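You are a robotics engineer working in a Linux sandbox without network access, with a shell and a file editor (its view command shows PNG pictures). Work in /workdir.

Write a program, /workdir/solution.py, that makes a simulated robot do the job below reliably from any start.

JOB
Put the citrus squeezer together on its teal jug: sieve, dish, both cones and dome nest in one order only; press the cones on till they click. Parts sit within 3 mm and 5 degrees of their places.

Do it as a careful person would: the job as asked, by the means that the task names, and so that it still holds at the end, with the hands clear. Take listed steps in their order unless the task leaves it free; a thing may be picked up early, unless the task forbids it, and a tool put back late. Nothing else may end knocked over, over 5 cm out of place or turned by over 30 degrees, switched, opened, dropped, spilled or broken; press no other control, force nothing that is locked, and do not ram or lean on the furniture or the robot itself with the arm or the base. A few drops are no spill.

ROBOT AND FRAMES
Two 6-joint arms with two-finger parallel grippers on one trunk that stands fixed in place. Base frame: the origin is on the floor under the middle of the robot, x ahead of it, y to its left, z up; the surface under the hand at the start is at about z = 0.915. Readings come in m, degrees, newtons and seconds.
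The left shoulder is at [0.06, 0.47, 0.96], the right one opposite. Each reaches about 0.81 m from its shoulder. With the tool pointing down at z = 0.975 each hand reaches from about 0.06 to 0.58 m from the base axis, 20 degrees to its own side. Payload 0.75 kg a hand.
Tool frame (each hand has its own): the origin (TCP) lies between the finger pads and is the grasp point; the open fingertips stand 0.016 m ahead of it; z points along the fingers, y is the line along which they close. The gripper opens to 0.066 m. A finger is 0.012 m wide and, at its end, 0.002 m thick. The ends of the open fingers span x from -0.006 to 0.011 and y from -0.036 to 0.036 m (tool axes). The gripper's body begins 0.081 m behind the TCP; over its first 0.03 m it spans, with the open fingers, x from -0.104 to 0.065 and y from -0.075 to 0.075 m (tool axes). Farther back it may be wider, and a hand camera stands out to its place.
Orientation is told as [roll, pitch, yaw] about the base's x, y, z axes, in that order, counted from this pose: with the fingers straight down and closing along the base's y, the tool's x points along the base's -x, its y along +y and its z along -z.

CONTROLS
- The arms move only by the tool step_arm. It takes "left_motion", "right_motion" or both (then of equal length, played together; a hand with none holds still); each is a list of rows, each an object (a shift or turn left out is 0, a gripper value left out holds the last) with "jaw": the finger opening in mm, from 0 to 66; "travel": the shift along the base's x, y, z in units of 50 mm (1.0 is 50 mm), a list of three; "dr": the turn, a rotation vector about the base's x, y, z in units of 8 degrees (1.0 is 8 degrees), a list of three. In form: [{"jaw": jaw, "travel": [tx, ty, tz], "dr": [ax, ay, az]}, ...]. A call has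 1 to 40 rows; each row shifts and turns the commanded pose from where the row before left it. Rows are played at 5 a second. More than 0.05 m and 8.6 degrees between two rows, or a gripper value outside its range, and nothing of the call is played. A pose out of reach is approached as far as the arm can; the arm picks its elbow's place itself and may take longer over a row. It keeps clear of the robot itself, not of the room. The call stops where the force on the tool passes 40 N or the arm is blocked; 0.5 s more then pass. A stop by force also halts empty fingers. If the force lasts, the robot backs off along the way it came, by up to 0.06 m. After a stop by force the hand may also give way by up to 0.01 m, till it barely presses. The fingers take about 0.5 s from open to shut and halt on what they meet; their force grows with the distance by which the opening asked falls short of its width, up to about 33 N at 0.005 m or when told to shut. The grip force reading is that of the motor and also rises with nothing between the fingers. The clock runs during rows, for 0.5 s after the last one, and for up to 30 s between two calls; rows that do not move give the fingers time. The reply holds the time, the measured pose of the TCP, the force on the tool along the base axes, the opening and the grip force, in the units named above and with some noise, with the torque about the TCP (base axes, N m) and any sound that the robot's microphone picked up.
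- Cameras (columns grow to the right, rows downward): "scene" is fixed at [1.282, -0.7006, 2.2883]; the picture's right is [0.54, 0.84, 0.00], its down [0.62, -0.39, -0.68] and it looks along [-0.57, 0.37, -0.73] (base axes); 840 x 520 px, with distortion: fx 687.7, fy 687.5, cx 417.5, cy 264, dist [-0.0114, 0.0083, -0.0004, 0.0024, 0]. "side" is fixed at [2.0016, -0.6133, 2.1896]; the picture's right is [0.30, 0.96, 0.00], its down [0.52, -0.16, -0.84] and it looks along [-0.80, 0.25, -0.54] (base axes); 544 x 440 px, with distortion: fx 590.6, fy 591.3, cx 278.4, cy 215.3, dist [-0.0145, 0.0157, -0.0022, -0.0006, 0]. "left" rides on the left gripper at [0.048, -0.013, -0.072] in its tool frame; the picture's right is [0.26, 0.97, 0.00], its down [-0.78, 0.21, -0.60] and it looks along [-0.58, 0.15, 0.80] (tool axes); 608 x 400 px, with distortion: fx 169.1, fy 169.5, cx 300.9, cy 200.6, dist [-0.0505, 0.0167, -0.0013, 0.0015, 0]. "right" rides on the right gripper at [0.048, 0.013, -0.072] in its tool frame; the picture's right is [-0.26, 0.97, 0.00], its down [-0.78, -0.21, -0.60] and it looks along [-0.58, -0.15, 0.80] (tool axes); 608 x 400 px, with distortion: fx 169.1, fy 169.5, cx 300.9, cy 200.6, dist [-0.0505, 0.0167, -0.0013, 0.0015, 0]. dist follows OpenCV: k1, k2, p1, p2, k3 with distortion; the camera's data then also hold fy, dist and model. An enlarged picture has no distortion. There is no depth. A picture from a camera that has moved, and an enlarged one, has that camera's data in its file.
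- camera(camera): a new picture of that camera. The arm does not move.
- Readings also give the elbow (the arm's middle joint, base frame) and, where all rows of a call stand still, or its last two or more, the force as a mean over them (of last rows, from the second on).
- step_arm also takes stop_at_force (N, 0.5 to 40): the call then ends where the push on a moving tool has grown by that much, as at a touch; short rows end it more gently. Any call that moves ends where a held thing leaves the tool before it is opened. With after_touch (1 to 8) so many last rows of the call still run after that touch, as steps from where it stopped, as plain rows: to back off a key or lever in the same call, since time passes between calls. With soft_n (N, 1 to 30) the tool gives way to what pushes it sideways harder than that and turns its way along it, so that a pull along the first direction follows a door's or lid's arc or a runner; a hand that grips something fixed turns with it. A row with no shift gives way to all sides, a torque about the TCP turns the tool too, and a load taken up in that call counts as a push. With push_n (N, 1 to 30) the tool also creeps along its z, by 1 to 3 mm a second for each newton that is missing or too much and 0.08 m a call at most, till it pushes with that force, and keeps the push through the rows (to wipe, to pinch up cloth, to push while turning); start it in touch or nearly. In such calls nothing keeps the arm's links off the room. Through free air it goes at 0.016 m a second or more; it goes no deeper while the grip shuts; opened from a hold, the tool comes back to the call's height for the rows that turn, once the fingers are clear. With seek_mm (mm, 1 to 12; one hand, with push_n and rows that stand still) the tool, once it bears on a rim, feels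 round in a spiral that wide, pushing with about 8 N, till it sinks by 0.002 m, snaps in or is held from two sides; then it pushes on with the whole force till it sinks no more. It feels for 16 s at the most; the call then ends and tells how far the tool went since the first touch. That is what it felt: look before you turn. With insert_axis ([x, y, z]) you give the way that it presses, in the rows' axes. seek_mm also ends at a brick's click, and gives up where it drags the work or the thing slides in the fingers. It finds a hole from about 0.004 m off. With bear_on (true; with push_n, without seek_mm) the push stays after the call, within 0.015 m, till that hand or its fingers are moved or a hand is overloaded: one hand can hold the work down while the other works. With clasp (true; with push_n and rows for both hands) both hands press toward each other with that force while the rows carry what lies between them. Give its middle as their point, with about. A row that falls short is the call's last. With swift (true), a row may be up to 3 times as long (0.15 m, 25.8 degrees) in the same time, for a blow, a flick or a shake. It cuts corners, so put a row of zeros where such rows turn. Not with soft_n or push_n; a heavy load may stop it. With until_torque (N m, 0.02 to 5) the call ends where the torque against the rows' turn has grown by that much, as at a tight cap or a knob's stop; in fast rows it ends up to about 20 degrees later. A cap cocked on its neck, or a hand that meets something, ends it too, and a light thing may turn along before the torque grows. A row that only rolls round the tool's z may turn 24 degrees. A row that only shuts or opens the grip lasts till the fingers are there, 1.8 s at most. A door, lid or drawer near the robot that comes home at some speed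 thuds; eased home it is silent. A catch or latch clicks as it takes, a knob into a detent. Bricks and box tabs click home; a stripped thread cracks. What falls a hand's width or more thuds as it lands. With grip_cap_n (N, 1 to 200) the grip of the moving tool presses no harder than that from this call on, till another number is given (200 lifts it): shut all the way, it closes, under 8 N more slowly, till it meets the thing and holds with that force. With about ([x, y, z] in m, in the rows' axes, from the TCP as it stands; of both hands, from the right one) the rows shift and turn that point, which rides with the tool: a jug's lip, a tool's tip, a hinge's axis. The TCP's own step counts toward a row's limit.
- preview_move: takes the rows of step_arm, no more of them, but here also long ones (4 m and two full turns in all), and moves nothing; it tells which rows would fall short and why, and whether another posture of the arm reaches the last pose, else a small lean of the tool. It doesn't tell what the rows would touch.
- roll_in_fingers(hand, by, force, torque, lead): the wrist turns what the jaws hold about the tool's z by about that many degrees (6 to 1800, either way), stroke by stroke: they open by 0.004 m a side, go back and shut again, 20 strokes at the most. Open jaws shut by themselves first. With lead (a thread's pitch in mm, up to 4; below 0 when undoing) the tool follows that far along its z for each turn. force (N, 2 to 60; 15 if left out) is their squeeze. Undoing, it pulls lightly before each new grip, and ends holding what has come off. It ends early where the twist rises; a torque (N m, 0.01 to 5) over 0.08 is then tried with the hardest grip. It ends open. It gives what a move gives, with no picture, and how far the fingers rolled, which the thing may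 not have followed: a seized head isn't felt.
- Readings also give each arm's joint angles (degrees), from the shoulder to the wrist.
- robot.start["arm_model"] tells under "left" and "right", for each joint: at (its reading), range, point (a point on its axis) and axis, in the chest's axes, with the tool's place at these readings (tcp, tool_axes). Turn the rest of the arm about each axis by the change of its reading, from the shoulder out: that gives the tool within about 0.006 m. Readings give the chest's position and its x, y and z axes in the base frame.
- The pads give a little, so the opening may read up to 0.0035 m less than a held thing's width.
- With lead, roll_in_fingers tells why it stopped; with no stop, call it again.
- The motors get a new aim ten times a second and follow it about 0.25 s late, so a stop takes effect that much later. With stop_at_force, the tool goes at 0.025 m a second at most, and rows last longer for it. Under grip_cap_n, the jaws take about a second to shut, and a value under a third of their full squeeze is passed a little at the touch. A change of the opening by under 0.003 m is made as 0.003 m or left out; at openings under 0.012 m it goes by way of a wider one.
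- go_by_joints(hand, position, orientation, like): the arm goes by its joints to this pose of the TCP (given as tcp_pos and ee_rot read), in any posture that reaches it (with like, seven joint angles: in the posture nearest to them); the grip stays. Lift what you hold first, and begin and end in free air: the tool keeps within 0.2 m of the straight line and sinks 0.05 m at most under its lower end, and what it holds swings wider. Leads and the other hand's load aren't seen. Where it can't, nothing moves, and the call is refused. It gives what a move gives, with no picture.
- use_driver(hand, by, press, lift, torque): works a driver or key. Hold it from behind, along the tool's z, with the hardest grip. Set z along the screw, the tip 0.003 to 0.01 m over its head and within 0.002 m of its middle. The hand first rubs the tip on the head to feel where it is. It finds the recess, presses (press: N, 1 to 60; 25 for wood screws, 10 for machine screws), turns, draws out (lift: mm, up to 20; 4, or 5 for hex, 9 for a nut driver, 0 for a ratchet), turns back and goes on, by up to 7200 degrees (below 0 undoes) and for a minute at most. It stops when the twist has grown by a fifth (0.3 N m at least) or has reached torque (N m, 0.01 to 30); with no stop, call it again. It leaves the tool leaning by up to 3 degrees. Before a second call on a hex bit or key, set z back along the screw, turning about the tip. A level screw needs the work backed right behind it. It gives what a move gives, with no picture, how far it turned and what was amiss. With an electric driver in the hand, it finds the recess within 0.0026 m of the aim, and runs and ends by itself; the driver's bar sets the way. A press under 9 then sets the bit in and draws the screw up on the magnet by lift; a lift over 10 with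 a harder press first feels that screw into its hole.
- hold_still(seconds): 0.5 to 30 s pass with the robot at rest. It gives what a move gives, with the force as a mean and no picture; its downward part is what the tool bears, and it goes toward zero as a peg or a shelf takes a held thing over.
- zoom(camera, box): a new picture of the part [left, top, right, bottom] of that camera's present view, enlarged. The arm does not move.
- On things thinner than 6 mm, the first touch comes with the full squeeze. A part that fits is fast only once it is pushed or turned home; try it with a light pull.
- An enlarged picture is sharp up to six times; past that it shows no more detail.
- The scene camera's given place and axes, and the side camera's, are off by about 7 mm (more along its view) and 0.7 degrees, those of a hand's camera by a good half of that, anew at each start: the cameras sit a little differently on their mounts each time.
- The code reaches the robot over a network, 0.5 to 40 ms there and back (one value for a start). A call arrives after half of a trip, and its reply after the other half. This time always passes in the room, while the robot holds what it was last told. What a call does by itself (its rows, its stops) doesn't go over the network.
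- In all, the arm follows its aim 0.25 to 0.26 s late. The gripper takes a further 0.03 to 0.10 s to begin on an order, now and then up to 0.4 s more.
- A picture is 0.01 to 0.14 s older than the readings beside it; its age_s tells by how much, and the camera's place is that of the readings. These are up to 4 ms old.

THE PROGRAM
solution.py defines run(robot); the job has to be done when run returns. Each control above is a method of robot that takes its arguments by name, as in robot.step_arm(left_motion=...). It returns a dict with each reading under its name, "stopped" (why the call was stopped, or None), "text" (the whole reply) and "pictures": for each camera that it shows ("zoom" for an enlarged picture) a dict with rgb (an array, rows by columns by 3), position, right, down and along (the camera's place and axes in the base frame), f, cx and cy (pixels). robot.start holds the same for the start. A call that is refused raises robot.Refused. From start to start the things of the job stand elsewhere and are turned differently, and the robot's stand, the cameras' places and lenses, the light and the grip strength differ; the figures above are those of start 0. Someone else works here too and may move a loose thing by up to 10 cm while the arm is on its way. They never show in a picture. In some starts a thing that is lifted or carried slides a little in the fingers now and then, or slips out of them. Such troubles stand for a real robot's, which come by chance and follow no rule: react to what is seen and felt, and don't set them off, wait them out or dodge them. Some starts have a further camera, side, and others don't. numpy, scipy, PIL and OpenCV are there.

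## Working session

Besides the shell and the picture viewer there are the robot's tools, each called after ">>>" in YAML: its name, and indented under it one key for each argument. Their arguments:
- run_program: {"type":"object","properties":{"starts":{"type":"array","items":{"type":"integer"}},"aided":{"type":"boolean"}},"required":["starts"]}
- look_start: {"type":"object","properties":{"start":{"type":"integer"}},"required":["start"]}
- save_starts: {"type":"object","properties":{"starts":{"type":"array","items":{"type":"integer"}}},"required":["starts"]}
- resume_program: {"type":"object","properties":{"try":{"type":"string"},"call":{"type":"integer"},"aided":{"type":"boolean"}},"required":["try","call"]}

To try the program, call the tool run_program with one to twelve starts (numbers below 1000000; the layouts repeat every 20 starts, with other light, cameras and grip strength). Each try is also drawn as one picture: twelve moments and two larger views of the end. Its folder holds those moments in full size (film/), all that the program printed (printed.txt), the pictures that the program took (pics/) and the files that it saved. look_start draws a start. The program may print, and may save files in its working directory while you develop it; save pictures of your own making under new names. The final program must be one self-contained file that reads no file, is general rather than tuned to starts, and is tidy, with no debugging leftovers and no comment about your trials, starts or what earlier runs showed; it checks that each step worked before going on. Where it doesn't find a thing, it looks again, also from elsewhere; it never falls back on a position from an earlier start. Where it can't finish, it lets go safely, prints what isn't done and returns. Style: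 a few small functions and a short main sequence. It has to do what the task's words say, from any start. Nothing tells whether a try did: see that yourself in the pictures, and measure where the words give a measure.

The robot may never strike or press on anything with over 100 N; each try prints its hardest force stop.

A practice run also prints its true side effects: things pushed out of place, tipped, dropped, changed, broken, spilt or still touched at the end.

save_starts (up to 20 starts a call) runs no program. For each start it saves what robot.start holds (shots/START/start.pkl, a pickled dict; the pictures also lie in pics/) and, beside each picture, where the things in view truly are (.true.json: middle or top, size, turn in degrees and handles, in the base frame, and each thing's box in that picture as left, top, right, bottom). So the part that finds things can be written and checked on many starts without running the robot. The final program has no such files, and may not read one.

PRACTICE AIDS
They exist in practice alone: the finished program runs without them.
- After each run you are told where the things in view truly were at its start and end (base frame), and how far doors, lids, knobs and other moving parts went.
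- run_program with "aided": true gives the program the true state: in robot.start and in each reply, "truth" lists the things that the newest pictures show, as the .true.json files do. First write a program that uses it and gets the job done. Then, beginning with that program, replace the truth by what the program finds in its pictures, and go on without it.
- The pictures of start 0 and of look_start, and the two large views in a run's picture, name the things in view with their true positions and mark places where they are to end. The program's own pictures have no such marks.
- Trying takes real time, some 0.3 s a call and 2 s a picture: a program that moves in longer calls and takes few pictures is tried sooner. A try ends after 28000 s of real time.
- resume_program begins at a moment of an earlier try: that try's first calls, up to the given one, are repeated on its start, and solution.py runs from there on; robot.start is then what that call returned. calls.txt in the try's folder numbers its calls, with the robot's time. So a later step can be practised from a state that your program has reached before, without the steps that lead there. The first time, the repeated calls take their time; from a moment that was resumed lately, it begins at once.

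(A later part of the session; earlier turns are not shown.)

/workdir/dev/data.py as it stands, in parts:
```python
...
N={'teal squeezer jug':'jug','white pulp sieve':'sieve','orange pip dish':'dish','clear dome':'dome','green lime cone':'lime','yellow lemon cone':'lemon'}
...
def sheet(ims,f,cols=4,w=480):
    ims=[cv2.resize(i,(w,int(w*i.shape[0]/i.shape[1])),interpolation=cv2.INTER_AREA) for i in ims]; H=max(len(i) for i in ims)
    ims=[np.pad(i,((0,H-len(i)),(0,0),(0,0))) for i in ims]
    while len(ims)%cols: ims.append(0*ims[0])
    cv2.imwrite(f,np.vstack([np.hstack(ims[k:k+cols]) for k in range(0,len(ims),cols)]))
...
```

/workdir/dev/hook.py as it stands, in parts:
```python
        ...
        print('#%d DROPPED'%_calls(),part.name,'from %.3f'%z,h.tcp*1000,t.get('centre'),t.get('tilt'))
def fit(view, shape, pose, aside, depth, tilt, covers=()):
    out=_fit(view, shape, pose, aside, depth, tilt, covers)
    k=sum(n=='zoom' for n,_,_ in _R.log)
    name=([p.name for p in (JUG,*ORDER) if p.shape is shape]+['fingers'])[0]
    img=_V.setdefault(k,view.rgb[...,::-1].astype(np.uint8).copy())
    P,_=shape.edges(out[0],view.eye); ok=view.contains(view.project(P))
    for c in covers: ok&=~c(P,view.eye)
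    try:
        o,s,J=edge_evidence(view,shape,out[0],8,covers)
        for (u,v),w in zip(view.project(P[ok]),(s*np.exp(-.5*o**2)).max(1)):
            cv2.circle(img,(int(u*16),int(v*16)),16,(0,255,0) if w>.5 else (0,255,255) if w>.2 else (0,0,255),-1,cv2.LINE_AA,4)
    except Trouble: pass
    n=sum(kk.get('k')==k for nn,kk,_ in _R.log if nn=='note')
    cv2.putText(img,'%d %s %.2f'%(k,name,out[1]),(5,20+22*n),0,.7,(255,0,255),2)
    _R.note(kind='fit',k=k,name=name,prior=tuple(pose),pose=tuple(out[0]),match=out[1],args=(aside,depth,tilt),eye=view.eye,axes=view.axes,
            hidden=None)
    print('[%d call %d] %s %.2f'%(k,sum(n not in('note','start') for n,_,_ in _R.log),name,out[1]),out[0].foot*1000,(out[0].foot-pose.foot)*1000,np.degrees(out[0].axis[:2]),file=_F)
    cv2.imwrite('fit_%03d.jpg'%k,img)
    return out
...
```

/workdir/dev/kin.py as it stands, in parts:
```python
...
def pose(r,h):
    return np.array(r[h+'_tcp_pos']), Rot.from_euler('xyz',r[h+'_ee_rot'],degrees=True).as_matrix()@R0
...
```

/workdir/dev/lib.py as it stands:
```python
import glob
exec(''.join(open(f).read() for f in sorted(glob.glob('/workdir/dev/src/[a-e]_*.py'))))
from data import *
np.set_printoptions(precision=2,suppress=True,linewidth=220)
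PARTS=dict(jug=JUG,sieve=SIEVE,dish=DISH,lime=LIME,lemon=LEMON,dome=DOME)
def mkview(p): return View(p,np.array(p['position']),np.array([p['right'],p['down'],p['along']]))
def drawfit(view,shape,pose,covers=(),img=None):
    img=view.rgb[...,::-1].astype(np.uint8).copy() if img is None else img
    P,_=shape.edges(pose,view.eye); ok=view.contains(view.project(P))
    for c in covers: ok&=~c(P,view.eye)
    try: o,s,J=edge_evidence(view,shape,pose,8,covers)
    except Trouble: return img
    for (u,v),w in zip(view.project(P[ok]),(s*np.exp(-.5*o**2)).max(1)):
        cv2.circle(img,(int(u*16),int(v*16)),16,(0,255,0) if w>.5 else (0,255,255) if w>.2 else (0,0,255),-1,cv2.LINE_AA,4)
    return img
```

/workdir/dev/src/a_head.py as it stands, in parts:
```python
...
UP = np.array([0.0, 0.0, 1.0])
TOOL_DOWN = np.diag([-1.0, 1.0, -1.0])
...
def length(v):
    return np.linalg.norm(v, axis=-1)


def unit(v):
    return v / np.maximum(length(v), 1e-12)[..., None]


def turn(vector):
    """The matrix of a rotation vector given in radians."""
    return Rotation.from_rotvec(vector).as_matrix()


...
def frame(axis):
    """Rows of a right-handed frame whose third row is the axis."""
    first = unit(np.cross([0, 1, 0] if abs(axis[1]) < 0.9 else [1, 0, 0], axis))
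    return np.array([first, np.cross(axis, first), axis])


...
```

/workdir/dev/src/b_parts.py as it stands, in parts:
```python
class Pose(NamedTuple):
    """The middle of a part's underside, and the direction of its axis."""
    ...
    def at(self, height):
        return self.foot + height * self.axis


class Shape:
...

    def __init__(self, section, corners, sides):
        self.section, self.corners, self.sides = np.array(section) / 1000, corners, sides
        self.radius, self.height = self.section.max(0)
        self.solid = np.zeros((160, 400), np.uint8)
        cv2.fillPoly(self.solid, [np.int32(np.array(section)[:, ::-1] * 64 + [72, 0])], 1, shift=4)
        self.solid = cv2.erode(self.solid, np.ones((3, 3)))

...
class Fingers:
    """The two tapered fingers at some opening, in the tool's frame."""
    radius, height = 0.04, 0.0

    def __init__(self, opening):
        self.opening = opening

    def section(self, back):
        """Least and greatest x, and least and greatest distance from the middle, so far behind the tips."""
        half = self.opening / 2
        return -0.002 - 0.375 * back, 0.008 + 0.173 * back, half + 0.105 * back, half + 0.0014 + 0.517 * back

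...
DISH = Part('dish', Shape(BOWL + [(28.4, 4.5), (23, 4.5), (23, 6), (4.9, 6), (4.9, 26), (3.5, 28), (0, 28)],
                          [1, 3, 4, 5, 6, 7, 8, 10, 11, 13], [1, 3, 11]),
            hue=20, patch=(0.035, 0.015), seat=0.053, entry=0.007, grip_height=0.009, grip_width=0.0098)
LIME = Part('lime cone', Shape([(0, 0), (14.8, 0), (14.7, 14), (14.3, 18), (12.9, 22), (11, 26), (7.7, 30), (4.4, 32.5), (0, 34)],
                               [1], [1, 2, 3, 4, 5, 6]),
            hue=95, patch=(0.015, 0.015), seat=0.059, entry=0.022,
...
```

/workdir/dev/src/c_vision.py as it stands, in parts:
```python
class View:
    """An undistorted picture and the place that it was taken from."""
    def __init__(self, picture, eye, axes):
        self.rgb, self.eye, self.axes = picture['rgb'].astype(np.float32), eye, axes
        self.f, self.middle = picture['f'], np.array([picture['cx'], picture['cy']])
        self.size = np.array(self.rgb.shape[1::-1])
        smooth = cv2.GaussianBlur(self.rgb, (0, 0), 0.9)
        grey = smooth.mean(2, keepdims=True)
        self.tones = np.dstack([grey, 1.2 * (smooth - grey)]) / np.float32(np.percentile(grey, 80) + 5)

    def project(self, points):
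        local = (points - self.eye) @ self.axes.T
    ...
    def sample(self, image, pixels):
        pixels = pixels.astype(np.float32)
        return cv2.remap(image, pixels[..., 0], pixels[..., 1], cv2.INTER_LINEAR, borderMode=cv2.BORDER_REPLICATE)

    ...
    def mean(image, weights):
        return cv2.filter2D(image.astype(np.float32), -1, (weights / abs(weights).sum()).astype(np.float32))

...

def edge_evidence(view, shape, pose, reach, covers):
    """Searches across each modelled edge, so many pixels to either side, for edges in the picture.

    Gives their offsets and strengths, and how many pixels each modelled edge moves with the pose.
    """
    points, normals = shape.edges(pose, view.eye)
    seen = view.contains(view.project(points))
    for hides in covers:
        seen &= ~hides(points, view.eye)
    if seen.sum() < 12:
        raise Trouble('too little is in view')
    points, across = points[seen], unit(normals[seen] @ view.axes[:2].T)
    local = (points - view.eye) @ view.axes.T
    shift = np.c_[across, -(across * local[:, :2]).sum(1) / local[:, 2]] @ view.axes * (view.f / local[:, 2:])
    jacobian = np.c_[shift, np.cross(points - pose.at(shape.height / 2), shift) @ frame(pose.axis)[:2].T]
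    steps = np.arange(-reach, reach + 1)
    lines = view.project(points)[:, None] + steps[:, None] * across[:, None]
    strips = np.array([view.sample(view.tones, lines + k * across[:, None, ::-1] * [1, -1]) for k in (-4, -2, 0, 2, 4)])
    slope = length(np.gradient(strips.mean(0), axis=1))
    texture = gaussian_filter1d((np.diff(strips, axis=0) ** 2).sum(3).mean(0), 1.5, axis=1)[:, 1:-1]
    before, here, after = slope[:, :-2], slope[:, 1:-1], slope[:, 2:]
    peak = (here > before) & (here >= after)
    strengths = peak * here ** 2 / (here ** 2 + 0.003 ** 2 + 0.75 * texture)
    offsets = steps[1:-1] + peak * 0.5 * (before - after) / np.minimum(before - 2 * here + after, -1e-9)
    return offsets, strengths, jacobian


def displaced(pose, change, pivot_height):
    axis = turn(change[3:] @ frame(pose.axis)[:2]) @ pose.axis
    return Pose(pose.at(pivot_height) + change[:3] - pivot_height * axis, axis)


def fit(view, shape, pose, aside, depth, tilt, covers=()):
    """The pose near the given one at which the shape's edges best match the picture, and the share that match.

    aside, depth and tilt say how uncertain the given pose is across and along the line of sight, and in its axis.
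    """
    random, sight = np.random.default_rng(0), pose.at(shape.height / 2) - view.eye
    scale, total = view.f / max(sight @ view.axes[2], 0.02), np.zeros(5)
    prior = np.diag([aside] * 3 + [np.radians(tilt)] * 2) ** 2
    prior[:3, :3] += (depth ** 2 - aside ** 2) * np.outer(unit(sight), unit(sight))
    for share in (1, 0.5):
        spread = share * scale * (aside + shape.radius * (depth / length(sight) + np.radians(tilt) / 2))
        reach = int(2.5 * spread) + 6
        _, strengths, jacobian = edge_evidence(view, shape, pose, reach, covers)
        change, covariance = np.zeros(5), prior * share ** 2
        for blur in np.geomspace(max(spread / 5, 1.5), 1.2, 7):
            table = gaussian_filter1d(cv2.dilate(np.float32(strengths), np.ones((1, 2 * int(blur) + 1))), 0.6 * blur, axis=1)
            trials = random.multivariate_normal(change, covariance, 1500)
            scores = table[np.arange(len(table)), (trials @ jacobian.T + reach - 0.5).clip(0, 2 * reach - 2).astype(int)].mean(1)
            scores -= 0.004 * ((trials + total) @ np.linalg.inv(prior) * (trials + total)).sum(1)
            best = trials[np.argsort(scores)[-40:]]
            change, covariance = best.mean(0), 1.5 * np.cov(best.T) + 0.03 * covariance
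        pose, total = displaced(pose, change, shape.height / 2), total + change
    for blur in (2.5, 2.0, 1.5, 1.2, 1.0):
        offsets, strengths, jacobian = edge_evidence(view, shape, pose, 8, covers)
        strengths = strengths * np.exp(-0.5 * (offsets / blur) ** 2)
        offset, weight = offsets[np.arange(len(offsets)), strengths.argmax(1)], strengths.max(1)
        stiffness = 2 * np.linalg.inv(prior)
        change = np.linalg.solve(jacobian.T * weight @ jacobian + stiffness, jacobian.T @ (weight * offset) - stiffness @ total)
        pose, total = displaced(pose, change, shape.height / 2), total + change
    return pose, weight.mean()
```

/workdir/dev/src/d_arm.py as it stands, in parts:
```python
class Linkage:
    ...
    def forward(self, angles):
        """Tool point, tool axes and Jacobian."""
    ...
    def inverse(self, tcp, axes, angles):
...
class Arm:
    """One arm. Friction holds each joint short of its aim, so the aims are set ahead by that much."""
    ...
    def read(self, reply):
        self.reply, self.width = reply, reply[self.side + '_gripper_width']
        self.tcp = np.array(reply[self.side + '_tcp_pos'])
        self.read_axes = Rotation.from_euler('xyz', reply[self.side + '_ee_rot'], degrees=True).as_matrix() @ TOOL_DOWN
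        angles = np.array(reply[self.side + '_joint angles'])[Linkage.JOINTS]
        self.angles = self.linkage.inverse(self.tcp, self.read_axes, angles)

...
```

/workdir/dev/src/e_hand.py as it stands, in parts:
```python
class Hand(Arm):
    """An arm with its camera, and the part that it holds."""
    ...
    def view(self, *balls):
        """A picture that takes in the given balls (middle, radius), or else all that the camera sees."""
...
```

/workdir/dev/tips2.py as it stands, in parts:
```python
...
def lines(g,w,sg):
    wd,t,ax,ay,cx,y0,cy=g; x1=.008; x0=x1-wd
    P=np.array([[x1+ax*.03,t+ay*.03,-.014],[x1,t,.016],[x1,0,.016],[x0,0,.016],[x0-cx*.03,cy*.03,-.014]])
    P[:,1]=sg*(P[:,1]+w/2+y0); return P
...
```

View /tmp/m.png

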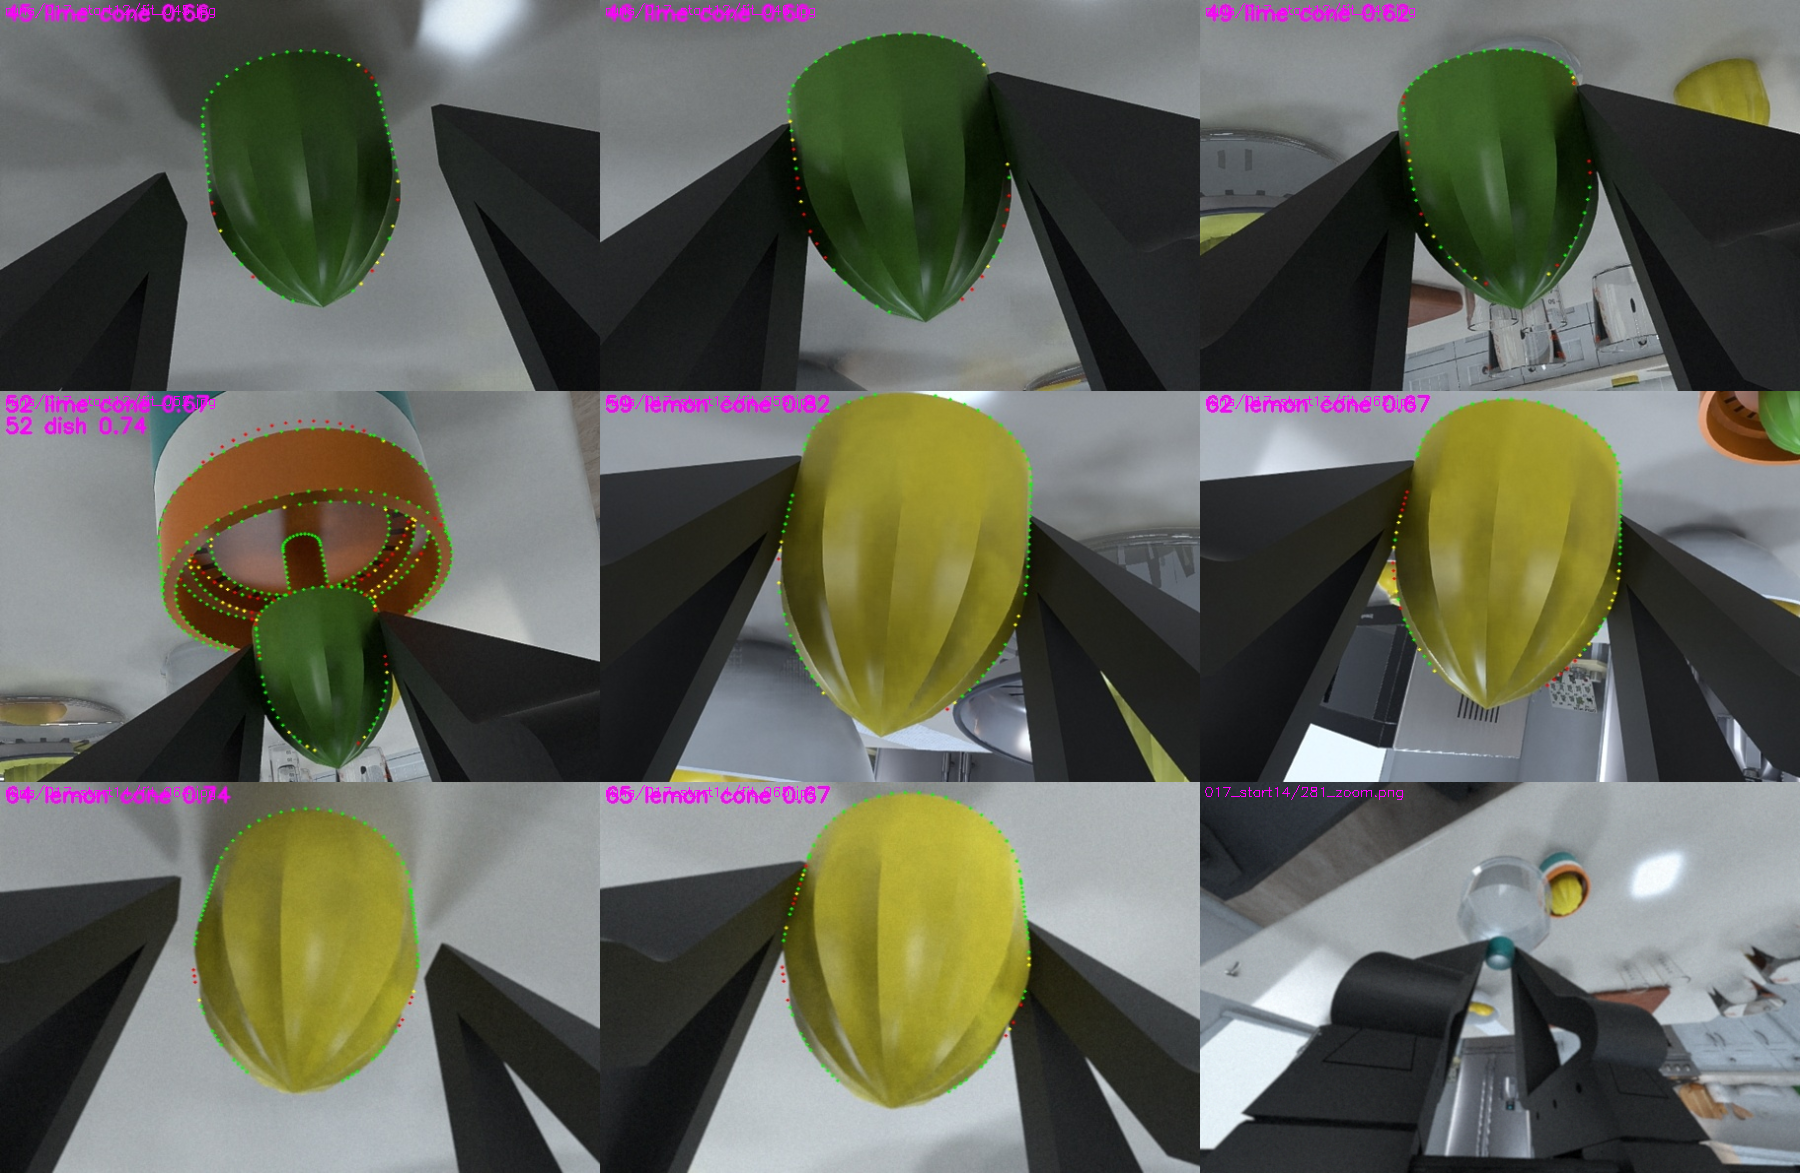

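```bash
cd /workdir/dev; cat > t4.py <<'E'
from lib import *
import pickle,sys
for d in ('017_start12','017_start13','017_start14'):
    log=[l for l in pickle.load(open(f'../runs/{d}/log.pkl','rb')) if l[0]!='note']
    class R: start=log[0][2]
    for side in('left','right'):
        arm=Arm(R,side); tcp,ax=arm.tcp.copy(),arm.read_axes.copy(); D=[];T=[]
        for n,k,r in log[1:]:
            if n!='step_arm' or side+'_motion' not in k: continue
            if r['stopped']: break
            for row in k[side+'_motion']:
                tcp=tcp+np.array(row.get('travel',[0,0,0]))*.05; ax=turn(np.radians(np.array(row.get('dr',[0,0,0]))*8))@ax
            arm.read(r); aim=arm.linkage.inverse(tcp,ax,arm.angles); J=arm.linkage.forward(arm.angles)[2]
            D.append(aim-arm.angles); T.append(-J.T@np.r_[r[side+'_contact_force'],r[side+'_moment']])
        D=np.array(D);T=np.array(T)
        if len(D)<20: continue
        dD,dT=np.diff(D,axis=0),np.diff(T,axis=0)
        print(d,side,len(D),'deg/Nm',(dD*dD).sum(0)/(dD*dT).sum(0),'corr',np.array([np.corrcoef(dD[:,j],dT[:,j])[0,1] for j in range(6)]))
E
python t4.py
```

```text
017_start12 right 131 deg/Nm [   1.08    1.37    0.28    9.85   -0.92 -339.77] corr [ 0.26  0.23  0.54  0.2  -0.21 -0.02]
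017_start13 left 143 deg/Nm [ 2.02 -4.83  0.45  6.55 -0.96 84.03] corr [ 0.16 -0.06  0.46  0.21 -0.18  0.08]
017_start13 right 106 deg/Nm [  3.9    2.41   0.3    5.57  -0.5  114.45] corr [ 0.11  0.14  0.6   0.21 -0.34  0.06]
017_start14 left 170 deg/Nm [ 1.07  0.9   0.26 19.05 -0.7  66.24] corr [ 0.3   0.41  0.66  0.06 -0.25  0.1 ]
```

```bash
cd /workdir/dev; cat > t4.py <<'E'
from lib import *
import pickle,sys
for d,side,a,b in (('017_start12','right',171,188),('017_start14','left',152,158),('017_start13','left',292,298),('017_start14','left',222,226),('013_start12','right',170,184),('013_start13','right',168,182)):
    log=[l for l in pickle.load(open(f'../runs/{d}/log.pkl','rb')) if l[0]!='note']
    class R: start=log[0][2]
    arm=Arm(R,side); tcp,ax=arm.tcp.copy(),arm.read_axes.copy(); D=[];T=[];F=[]
    for i,(n,k,r) in enumerate(log):
        if n!='step_arm' or side+'_motion' not in k: continue
        for row in k[side+'_motion']:
            tcp=tcp+np.array(row.get('travel',[0,0,0]))*.05; ax=turn(np.radians(np.array(row.get('dr',[0,0,0]))*8))@ax
        arm.read(r)
        if a<=i<=b:
            aim=arm.linkage.inverse(tcp,ax,arm.angles); J=arm.linkage.forward(arm.angles)[2]
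            D.append(aim-arm.angles); T.append(-J.T@np.r_[r[side+'_contact_force'],r[side+'_moment']]); F.append(r[side+'_contact_force'][2])
    D=np.array(D);T=np.array(T)
    print(d,'lever',-J[2]); print('  D',D[0],D[-1]);print('  T',T[0],T[-1],F[0],F[-1]); print('  deg/Nm',np.array([np.polyfit(T[:,j],D[:,j],1)[0] for j in range(6)]), 'by Fz',np.array([np.polyfit(F,D[:,j],1)[0]/-J[2,j] for j in (1,2,4)]))
E
python t4.py
```

```text
017_start12 lever [-0.    0.62  0.43 -0.    0.13  0.  ]
  D [ 0.27  0.26  0.01 -1.87 -0.51  1.61] [ 0.75  5.87  1.56 -1.88  1.03  1.9 ]
  T [0.23 5.33 6.09 0.06 2.69 0.02] [ 0.95 20.88 14.96  0.2   4.91  0.06] 10.1 33.5
  deg/Nm [ 0.27  0.29  0.14  0.94  0.08 -2.82] by Fz [0.28 0.16 0.22]
017_start14 lever [ 0.    0.39  0.37 -0.    0.07  0.  ]
  D [ 0.52  1.43  0.25 -0.81  0.09  0.82] [ 0.48  5.03  1.14 -0.61  0.73  0.8 ]
  T [ 0.24  6.04  6.04 -0.05  1.21 -0.04] [ 0.08 15.26 11.78 -0.04  1.09  0.04] 16.2 38.0
  deg/Nm [ 0.19  0.34  0.11  0.37  0.04 -0.51] by Fz [0.33 0.11 0.24]
017_start13 lever [ 0.    0.63  0.4  -0.01  0.1   0.  ]
  D [ 0.41 -0.79 -1.03 -1.3   0.2   0.89] [ 0.73  2.66 -0.18 -1.44  0.7   1.47]
  T [-0.02  2.95  5.62 -0.06  4.16 -0.  ] [ 0.02  8.54  4.44 -0.09  0.46  0.04] 7.3 12.7
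  deg/Nm [0.06 0.2  0.1  1.99 0.02 2.35] by Fz [0.13 0.17 0.22]
017_start14 lever [ 0.    0.39  0.34 -0.    0.04  0.  ]
  D [ 0.33  0.11 -0.05 -0.61 -0.05  0.66] [ 0.52  2.5   0.79 -0.55  0.56  0.9 ]
  T [-0.36  3.51  5.05 -0.21  1.47  0.  ] [ 0.95  9.38  8.58  0.38  1.36 -0.01] 11.0 24.1
  deg/Nm [ 0.13  0.34  0.13  0.1   0.32 -0.34] by Fz [0.34 0.16 1.16]
013_start12 lever [-0.    0.63  0.41 -0.    0.11  0.  ]
  D [ 0.78 -0.09 -0.63 -1.73  0.4   1.38] [ 0.73  1.24  0.29 -1.71  0.25  1.34]
  T [0.76 5.57 6.61 0.16 3.4  0.01] [ 0.12  9.61  8.84 -0.08  3.7  -0.03] 10.5 16.6
  deg/Nm [-0.02  0.28  0.16  0.05  0.19  0.52] by Fz [0.28 0.22 0.1 ]
013_start13 lever [-0.    0.57  0.38  0.    0.08  0.  ]
  D [ 0.29 -0.04 -0.63 -1.05  0.32  0.69] [ 0.26  1.41  0.37 -0.98 -0.02  0.7 ]
  T [-0.38  4.7   6.21 -0.06  3.06  0.01] [ 0.39  9.98  8.61  0.18  2.79 -0.  ] 10.0 18.9
  deg/Nm [ 0.    0.26  0.38 -0.    0.62 -0.59] by Fz [ 0.27  0.3  -0.58]
```

```bash
cd /workdir/dev; cat > fitdata.py <<'E'
from lib import *
import pickle
NAMES={'lime cone':'lime','lemon cone':'lemon'}
class FH:
    def __init__(s,tcp,axes,width): s.tcp,s.axes,s.width=tcp,axes,width
    fingers_hide=Hand.fingers_hide
def fits(pats,names):
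    out=[]
    for d in sorted(sum((glob.glob('/workdir/runs/'+p) for p in pats),[])):
        log=pickle.load(open(d+'/log.pkl','rb')); last=log[0][2]; call=0
        for i,(n,k,r) in enumerate(log):
            if n not in('note','start'): call+=1
            if n in('step_arm','hold_still'): last=r
            if n=='zoom': z=r; side=k['camera']
            if n=='note' and k['kind']=='fit' and k['name'] in names:
                p=z['pictures']['zoom']; lean=k['axes'].T@np.array([p['right'],p['down'],p['along']])
                axes=lean@Rotation.from_euler('xyz',last[side+'_ee_rot'],degrees=True).as_matrix()@TOOL_DOWN
                h=FH(np.array(last[side+'_tcp_pos']),axes,last[side+'_gripper_width'])
                other=[kk for nn,kk,_ in log[i-1:i+2] if nn=='note' and kk.get('k')==k['k'] and kk is not k]
                out.append(dict(k,run=d[14:],call=call,pic=p,hand=h,side=side,grip=last[side+'_gripper_force'],other=other[0] if other else None,truth={N[t['name']]:t for t in z.get('truth',[]) if t['name'] in N}))
    return out
E
cat > t5.py <<'E'
from fitdata import *
F=[f for f in fits(['013_start*','017_start*'],NAMES) if f['match']>.55 and f['pic']['f']>380]
print(len(F))
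ims=[]
sel=[f for f in F if (f['run'],f['k']) in[('017_start12',49),('017_start12',52),('017_start14',65),('017_start14',71),('013_start12',46),('017_start13',62)]]
for f in sel:
    rgb=cv2.GaussianBlur(f['pic']['rgb'].astype(np.float32),(0,0),.9); g=rgb.mean(2,keepdims=True)
    t=(rgb-g)/(g+10)
    ims+=[f['pic']['rgb'][...,::-1],np.uint8((128+150*t).clip(0,255))[...,::-1]]
sheet(ims,'/tmp/m.png',4,450)
E
python t5.py
```

```text
85
```

View /tmp/m.png

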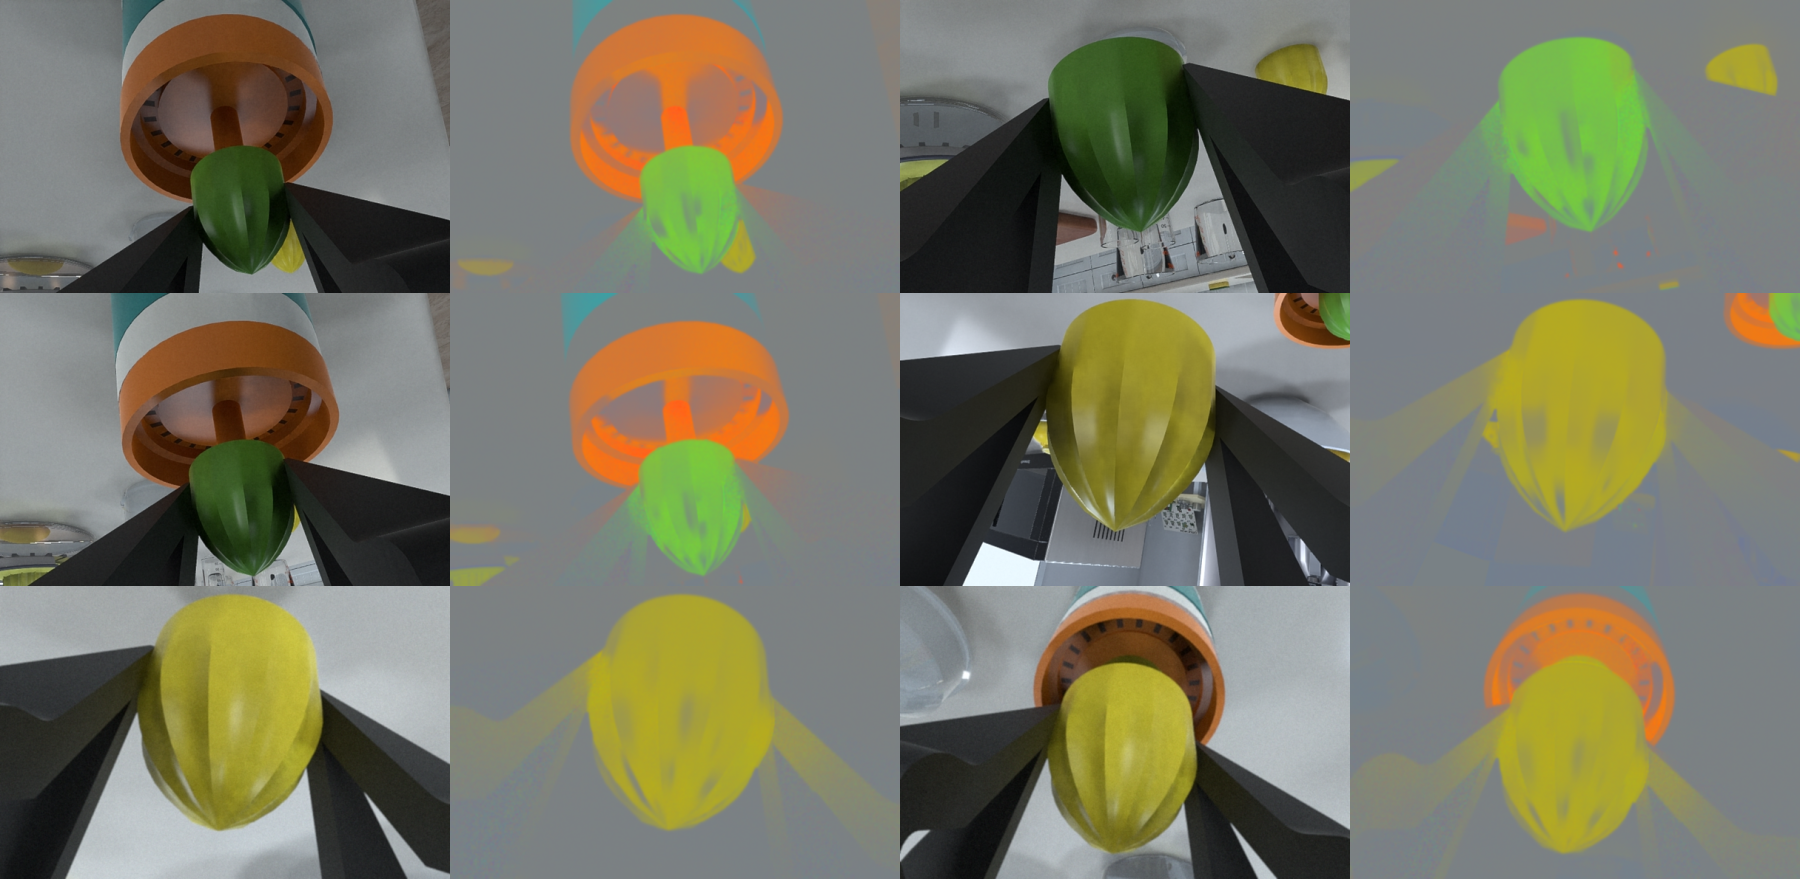

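```bash
cd /workdir/dev; python - <<'E'
s=open('src/b_parts.py').read()
s=s.replace('''    def __init__(self, section, corners, sides):
        self.section, self.corners, self.sides = np.array(section) / 1000, corners, sides
''','''    def __init__(self, section, corners, sides, ribbed=False):
        self.section, self.corners, self.sides, self.ribbed = np.array(section) / 1000, corners, sides, ribbed
''')
s=s.replace("radius, height = 0.04, 0.0\n","radius, height, ribbed = 0.04, 0.0, False\n")
s=s.replace("[1], [1, 2, 3, 4, 5, 6])","[1], [1, 2, 3, 4, 5, 6, 7], ribbed=True)")
open('src/b_parts.py','w').write(s)
s=open('src/c_vision.py').read()
s=s.replace("""np.float32(np.percentile(grey, 80) + 5)
""","""np.float32(np.percentile(grey, 80) + 5)
        self.tints = (smooth - grey) / (grey + 10)
""")
s=s.replace("""    offsets = steps[1:-1] + peak""","""    if shape.ribbed:        # the tint changes at the outline, but not at a rib
        inside, outside = (view.sample(view.tints, lines[:, 1:-1] + k * across[:, None]) for k in (-3, 3))
        strengths *= (length(inside - outside) / 0.25).clip(0, 1) ** 2
    offsets = steps[1:-1] + peak""")
s=s.replace("def edge_evidence(view, shape, pose, reach, covers):","def edge_evidence(view, shape, pose, pivot, reach, covers):")
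s=s.replace("points - pose.at(shape.height / 2), shift","points - pose.at(pivot), shift")
old=s[s.index("def displaced("):s.index("    for share in (1, 0.5):")]
new='''def displaced(pose, change, pivot):
    axis = turn(change[3:] @ frame(pose.axis)[:2]) @ pose.axis
    return Pose(pose.at(pivot) + change[:3] - pivot * axis, axis)


def fit(view, shape, pose, aside, depth, tilt, covers=(), grip=None):
    """The pose near the given one at which the shape's edges best match the picture, and the share that match.

    aside, depth and tilt say how uncertain the given pose is across and along the line of sight, and in its axis.
    What is gripped at some height slides downward instead, and swings about that height.
    """
    random, sight = np.random.default_rng(0), pose.at(shape.height / 2) - view.eye
    scale, total = view.f / max(sight @ view.axes[2], 0.02), np.zeros(5)
    pivot, way = (shape.height / 2, unit(sight)) if grip is None else (grip, UP)
    prior = np.diag([aside] * 3 + [np.radians(tilt)] * 2) ** 2
    prior[:3, :3] += (depth ** 2 - aside ** 2) * np.outer(way, way)
'''
s=s.replace(old,new)
s=s.replace("spread = share * scale * (aside + shape.radius","spread = share * scale * (max(aside, depth * length(np.cross(way, unit(sight)))) + shape.radius")
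s=s.replace("edge_evidence(view, shape, pose, reach, covers)","edge_evidence(view, shape, pose, pivot, reach, covers)").replace("edge_evidence(view, shape, pose, 8, covers)","edge_evidence(view, shape, pose, pivot, 8, covers)")
s=s.replace("displaced(pose, change, shape.height / 2)","displaced(pose, change, pivot)")
open('src/c_vision.py','w').write(s)
for f in('lib.py','hook.py'):
    s=open(f).read().replace("pose,8,covers","pose,0,8,covers").replace("out[0],8,covers","out[0],0,8,covers").replace("tilt, covers=()):","tilt, covers=(), grip=None):").replace("depth, tilt, covers)","depth, tilt, covers, grip)")
    open(f,'w').write(s)
E
cat > t5.py <<'E'
from fitdata import *
import sys
F=[f for f in fits(['013_start*','017_start*'],NAMES) if f['other'] and NAMES[f['name']] in f['truth']]
ims=[];E={'lime':[],'lemon':[]};seen={}
for f in F:
    nm=NAMES[f['name']]; part=PARTS[nm]; v=View(f['pic'],f['eye'],f['axes']); base=Pose(*f['other']['pose'])
    seen[f['run'],nm]=seen.get((f['run'],nm),0)+1
    if seen[f['run'],nm]>4: continue
    cov=[f['hand'].fingers_hide,partial(DISH.shape.hides,base)]
    t=f['truth']; 
    if 'dish' not in t: continue
    true=base.at(.014)+np.array(t[nm]['centre'])-t['dish']['centre']
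    old=Pose(*f['pose']); pri=Pose(true-part.shape.height/2*old.axis,old.axis)
    p,m=fit(v,part.shape,pri,.002,.005,8,cov,.006)
    e=(p.at(part.shape.height/2)-true)*1000; h=unit(f['hand'].axes[:,0]*[1,1,0]); hy=np.cross(UP,h)
    E[nm].append([e@h,e@hy,e[2],np.degrees(np.arccos(p.axis[2]))-t[nm]['tilt']])
    print(f['run'],f['k'],nm,'%.2f'%m,'err(in,side,z)',np.array([e@h,e@hy,e[2]]).round(1),'tilt',np.degrees([p.axis@h,p.axis@hy]).round(1),t[nm]['tilt'])
    if seen[f['run'],nm] in(2,): ims.append(drawfit(v,part.shape,p,cov))
for k,e in E.items(): print(k,np.mean(e,0),np.std(e,0))
sheet(ims,'/tmp/m.png',3,600)
E
python t5.py
```

```text
013_start12 45 lime 0.68 err(in,side,z) [-0.5  1.3 -0. ] tilt [-0.8  0.2] 2
013_start12 46 lime 0.63 err(in,side,z) [-1.5  0.4 -1.4] tilt [-3.1  0.4] 2
013_start12 47 lime 0.64 err(in,side,z) [-0.8  0.9 -1.3] tilt [-2.3 -0.5] 1
013_start12 48 lime 0.57 err(in,side,z) [ 0.6  0.2 -0.4] tilt [ 3.4 -1.1] 1
013_start13 48 lime 0.63 err(in,side,z) [-0.7  0.3 -1.5] tilt [-1.7  0.1] 0
013_start13 49 lime 0.56 err(in,side,z) [-0.9 -0.6 -1.2] tilt [-0.8 -0.4] 0
013_start13 50 lime 0.60 err(in,side,z) [ 0.3  0.4 -1.1] tilt [ 0.2 -0.3] 0
013_start13 51 lime 0.69 err(in,side,z) [-0.8  0.8 -0.8] tilt [-0.8  0.3] 0
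017_start12 50 lime 0.61 err(in,side,z) [-1.  -0.9 -1. ] tilt [ 3.  -1.6] 5
017_start12 51 lime 0.60 err(in,side,z) [-1.2 -1.2 -0.2] tilt [ 4.6 -1. ] 8
017_start12 52 lime 0.60 err(in,side,z) [-0.8 -0.8 -0.4] tilt [ 4.7 -1. ] 8
017_start12 53 lime 0.59 err(in,side,z) [-1.2 -1.2 -1.2] tilt [ 4.5 -1.1] 8
017_start13 50 lime 0.65 err(in,side,z) [-0.1  0.5 -0.8] tilt [ 0.1 -0.5] 1
017_start13 51 lime 0.58 err(in,side,z) [-0.4  0.5 -1.2] tilt [-0.3  0.1] 1
017_start13 52 lime 0.59 err(in,side,z) [-0.5  0.8 -1.1] tilt [ 0.5 -0.6] 1
017_start13 53 lime 0.60 err(in,side,z) [-0.4  0.3 -1.6] tilt [0.7 0.4] 2
017_start13 63 lemon 0.66 err(in,side,z) [ 1.  -0.2  0.4] tilt [11.7 -0.2] 11
017_start13 64 lemon 0.58 err(in,side,z) [ 0.7 -0.9 -0. ] tilt [ 7.5 -0.8] 7
017_start13 65 lemon 0.60 err(in,side,z) [ 0.2 -0.5  0.2] tilt [ 7.2 -0.5] 7
017_start13 66 lemon 0.59 err(in,side,z) [ 0.8 -0.5  0.2] tilt [ 7.3 -0.8] 7
017_start14 52 lime 0.50 err(in,side,z) [0.4 0.2 0. ] tilt [ 1.4 -0.5] 2
017_start14 53 lime 0.52 err(in,side,z) [ 0.2  0.3 -0.5] tilt [1.8 1. ] 2
017_start14 54 lime 0.55 err(in,side,z) [1.1 0.5 0.7] tilt [3.6 1.1] 2
017_start14 55 lime 0.60 err(in,side,z) [1.1 0.3 0.2] tilt [4.9 0.6] 1
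017_start14 69 lemon 0.62 err(in,side,z) [0.6 0.4 0.6] tilt [-2.4 -0.2] 5
017_start14 70 lemon 0.58 err(in,side,z) [0.6 0.7 0.5] tilt [-1.1  0.1] 4
017_start14 71 lemon 0.61 err(in,side,z) [2.  0.5 0.4] tilt [0.  0.2] 3
017_start14 72 lemon 0.62 err(in,side,z) [0.9 0.7 0.8] tilt [0.8 0.2] 3
lime [-0.36  0.14 -0.74 -0.06] [0.72 0.68 0.61 1.9 ]
lemon [ 0.84  0.04  0.38 -1.05] [0.49 0.6  0.24 1.57]
```

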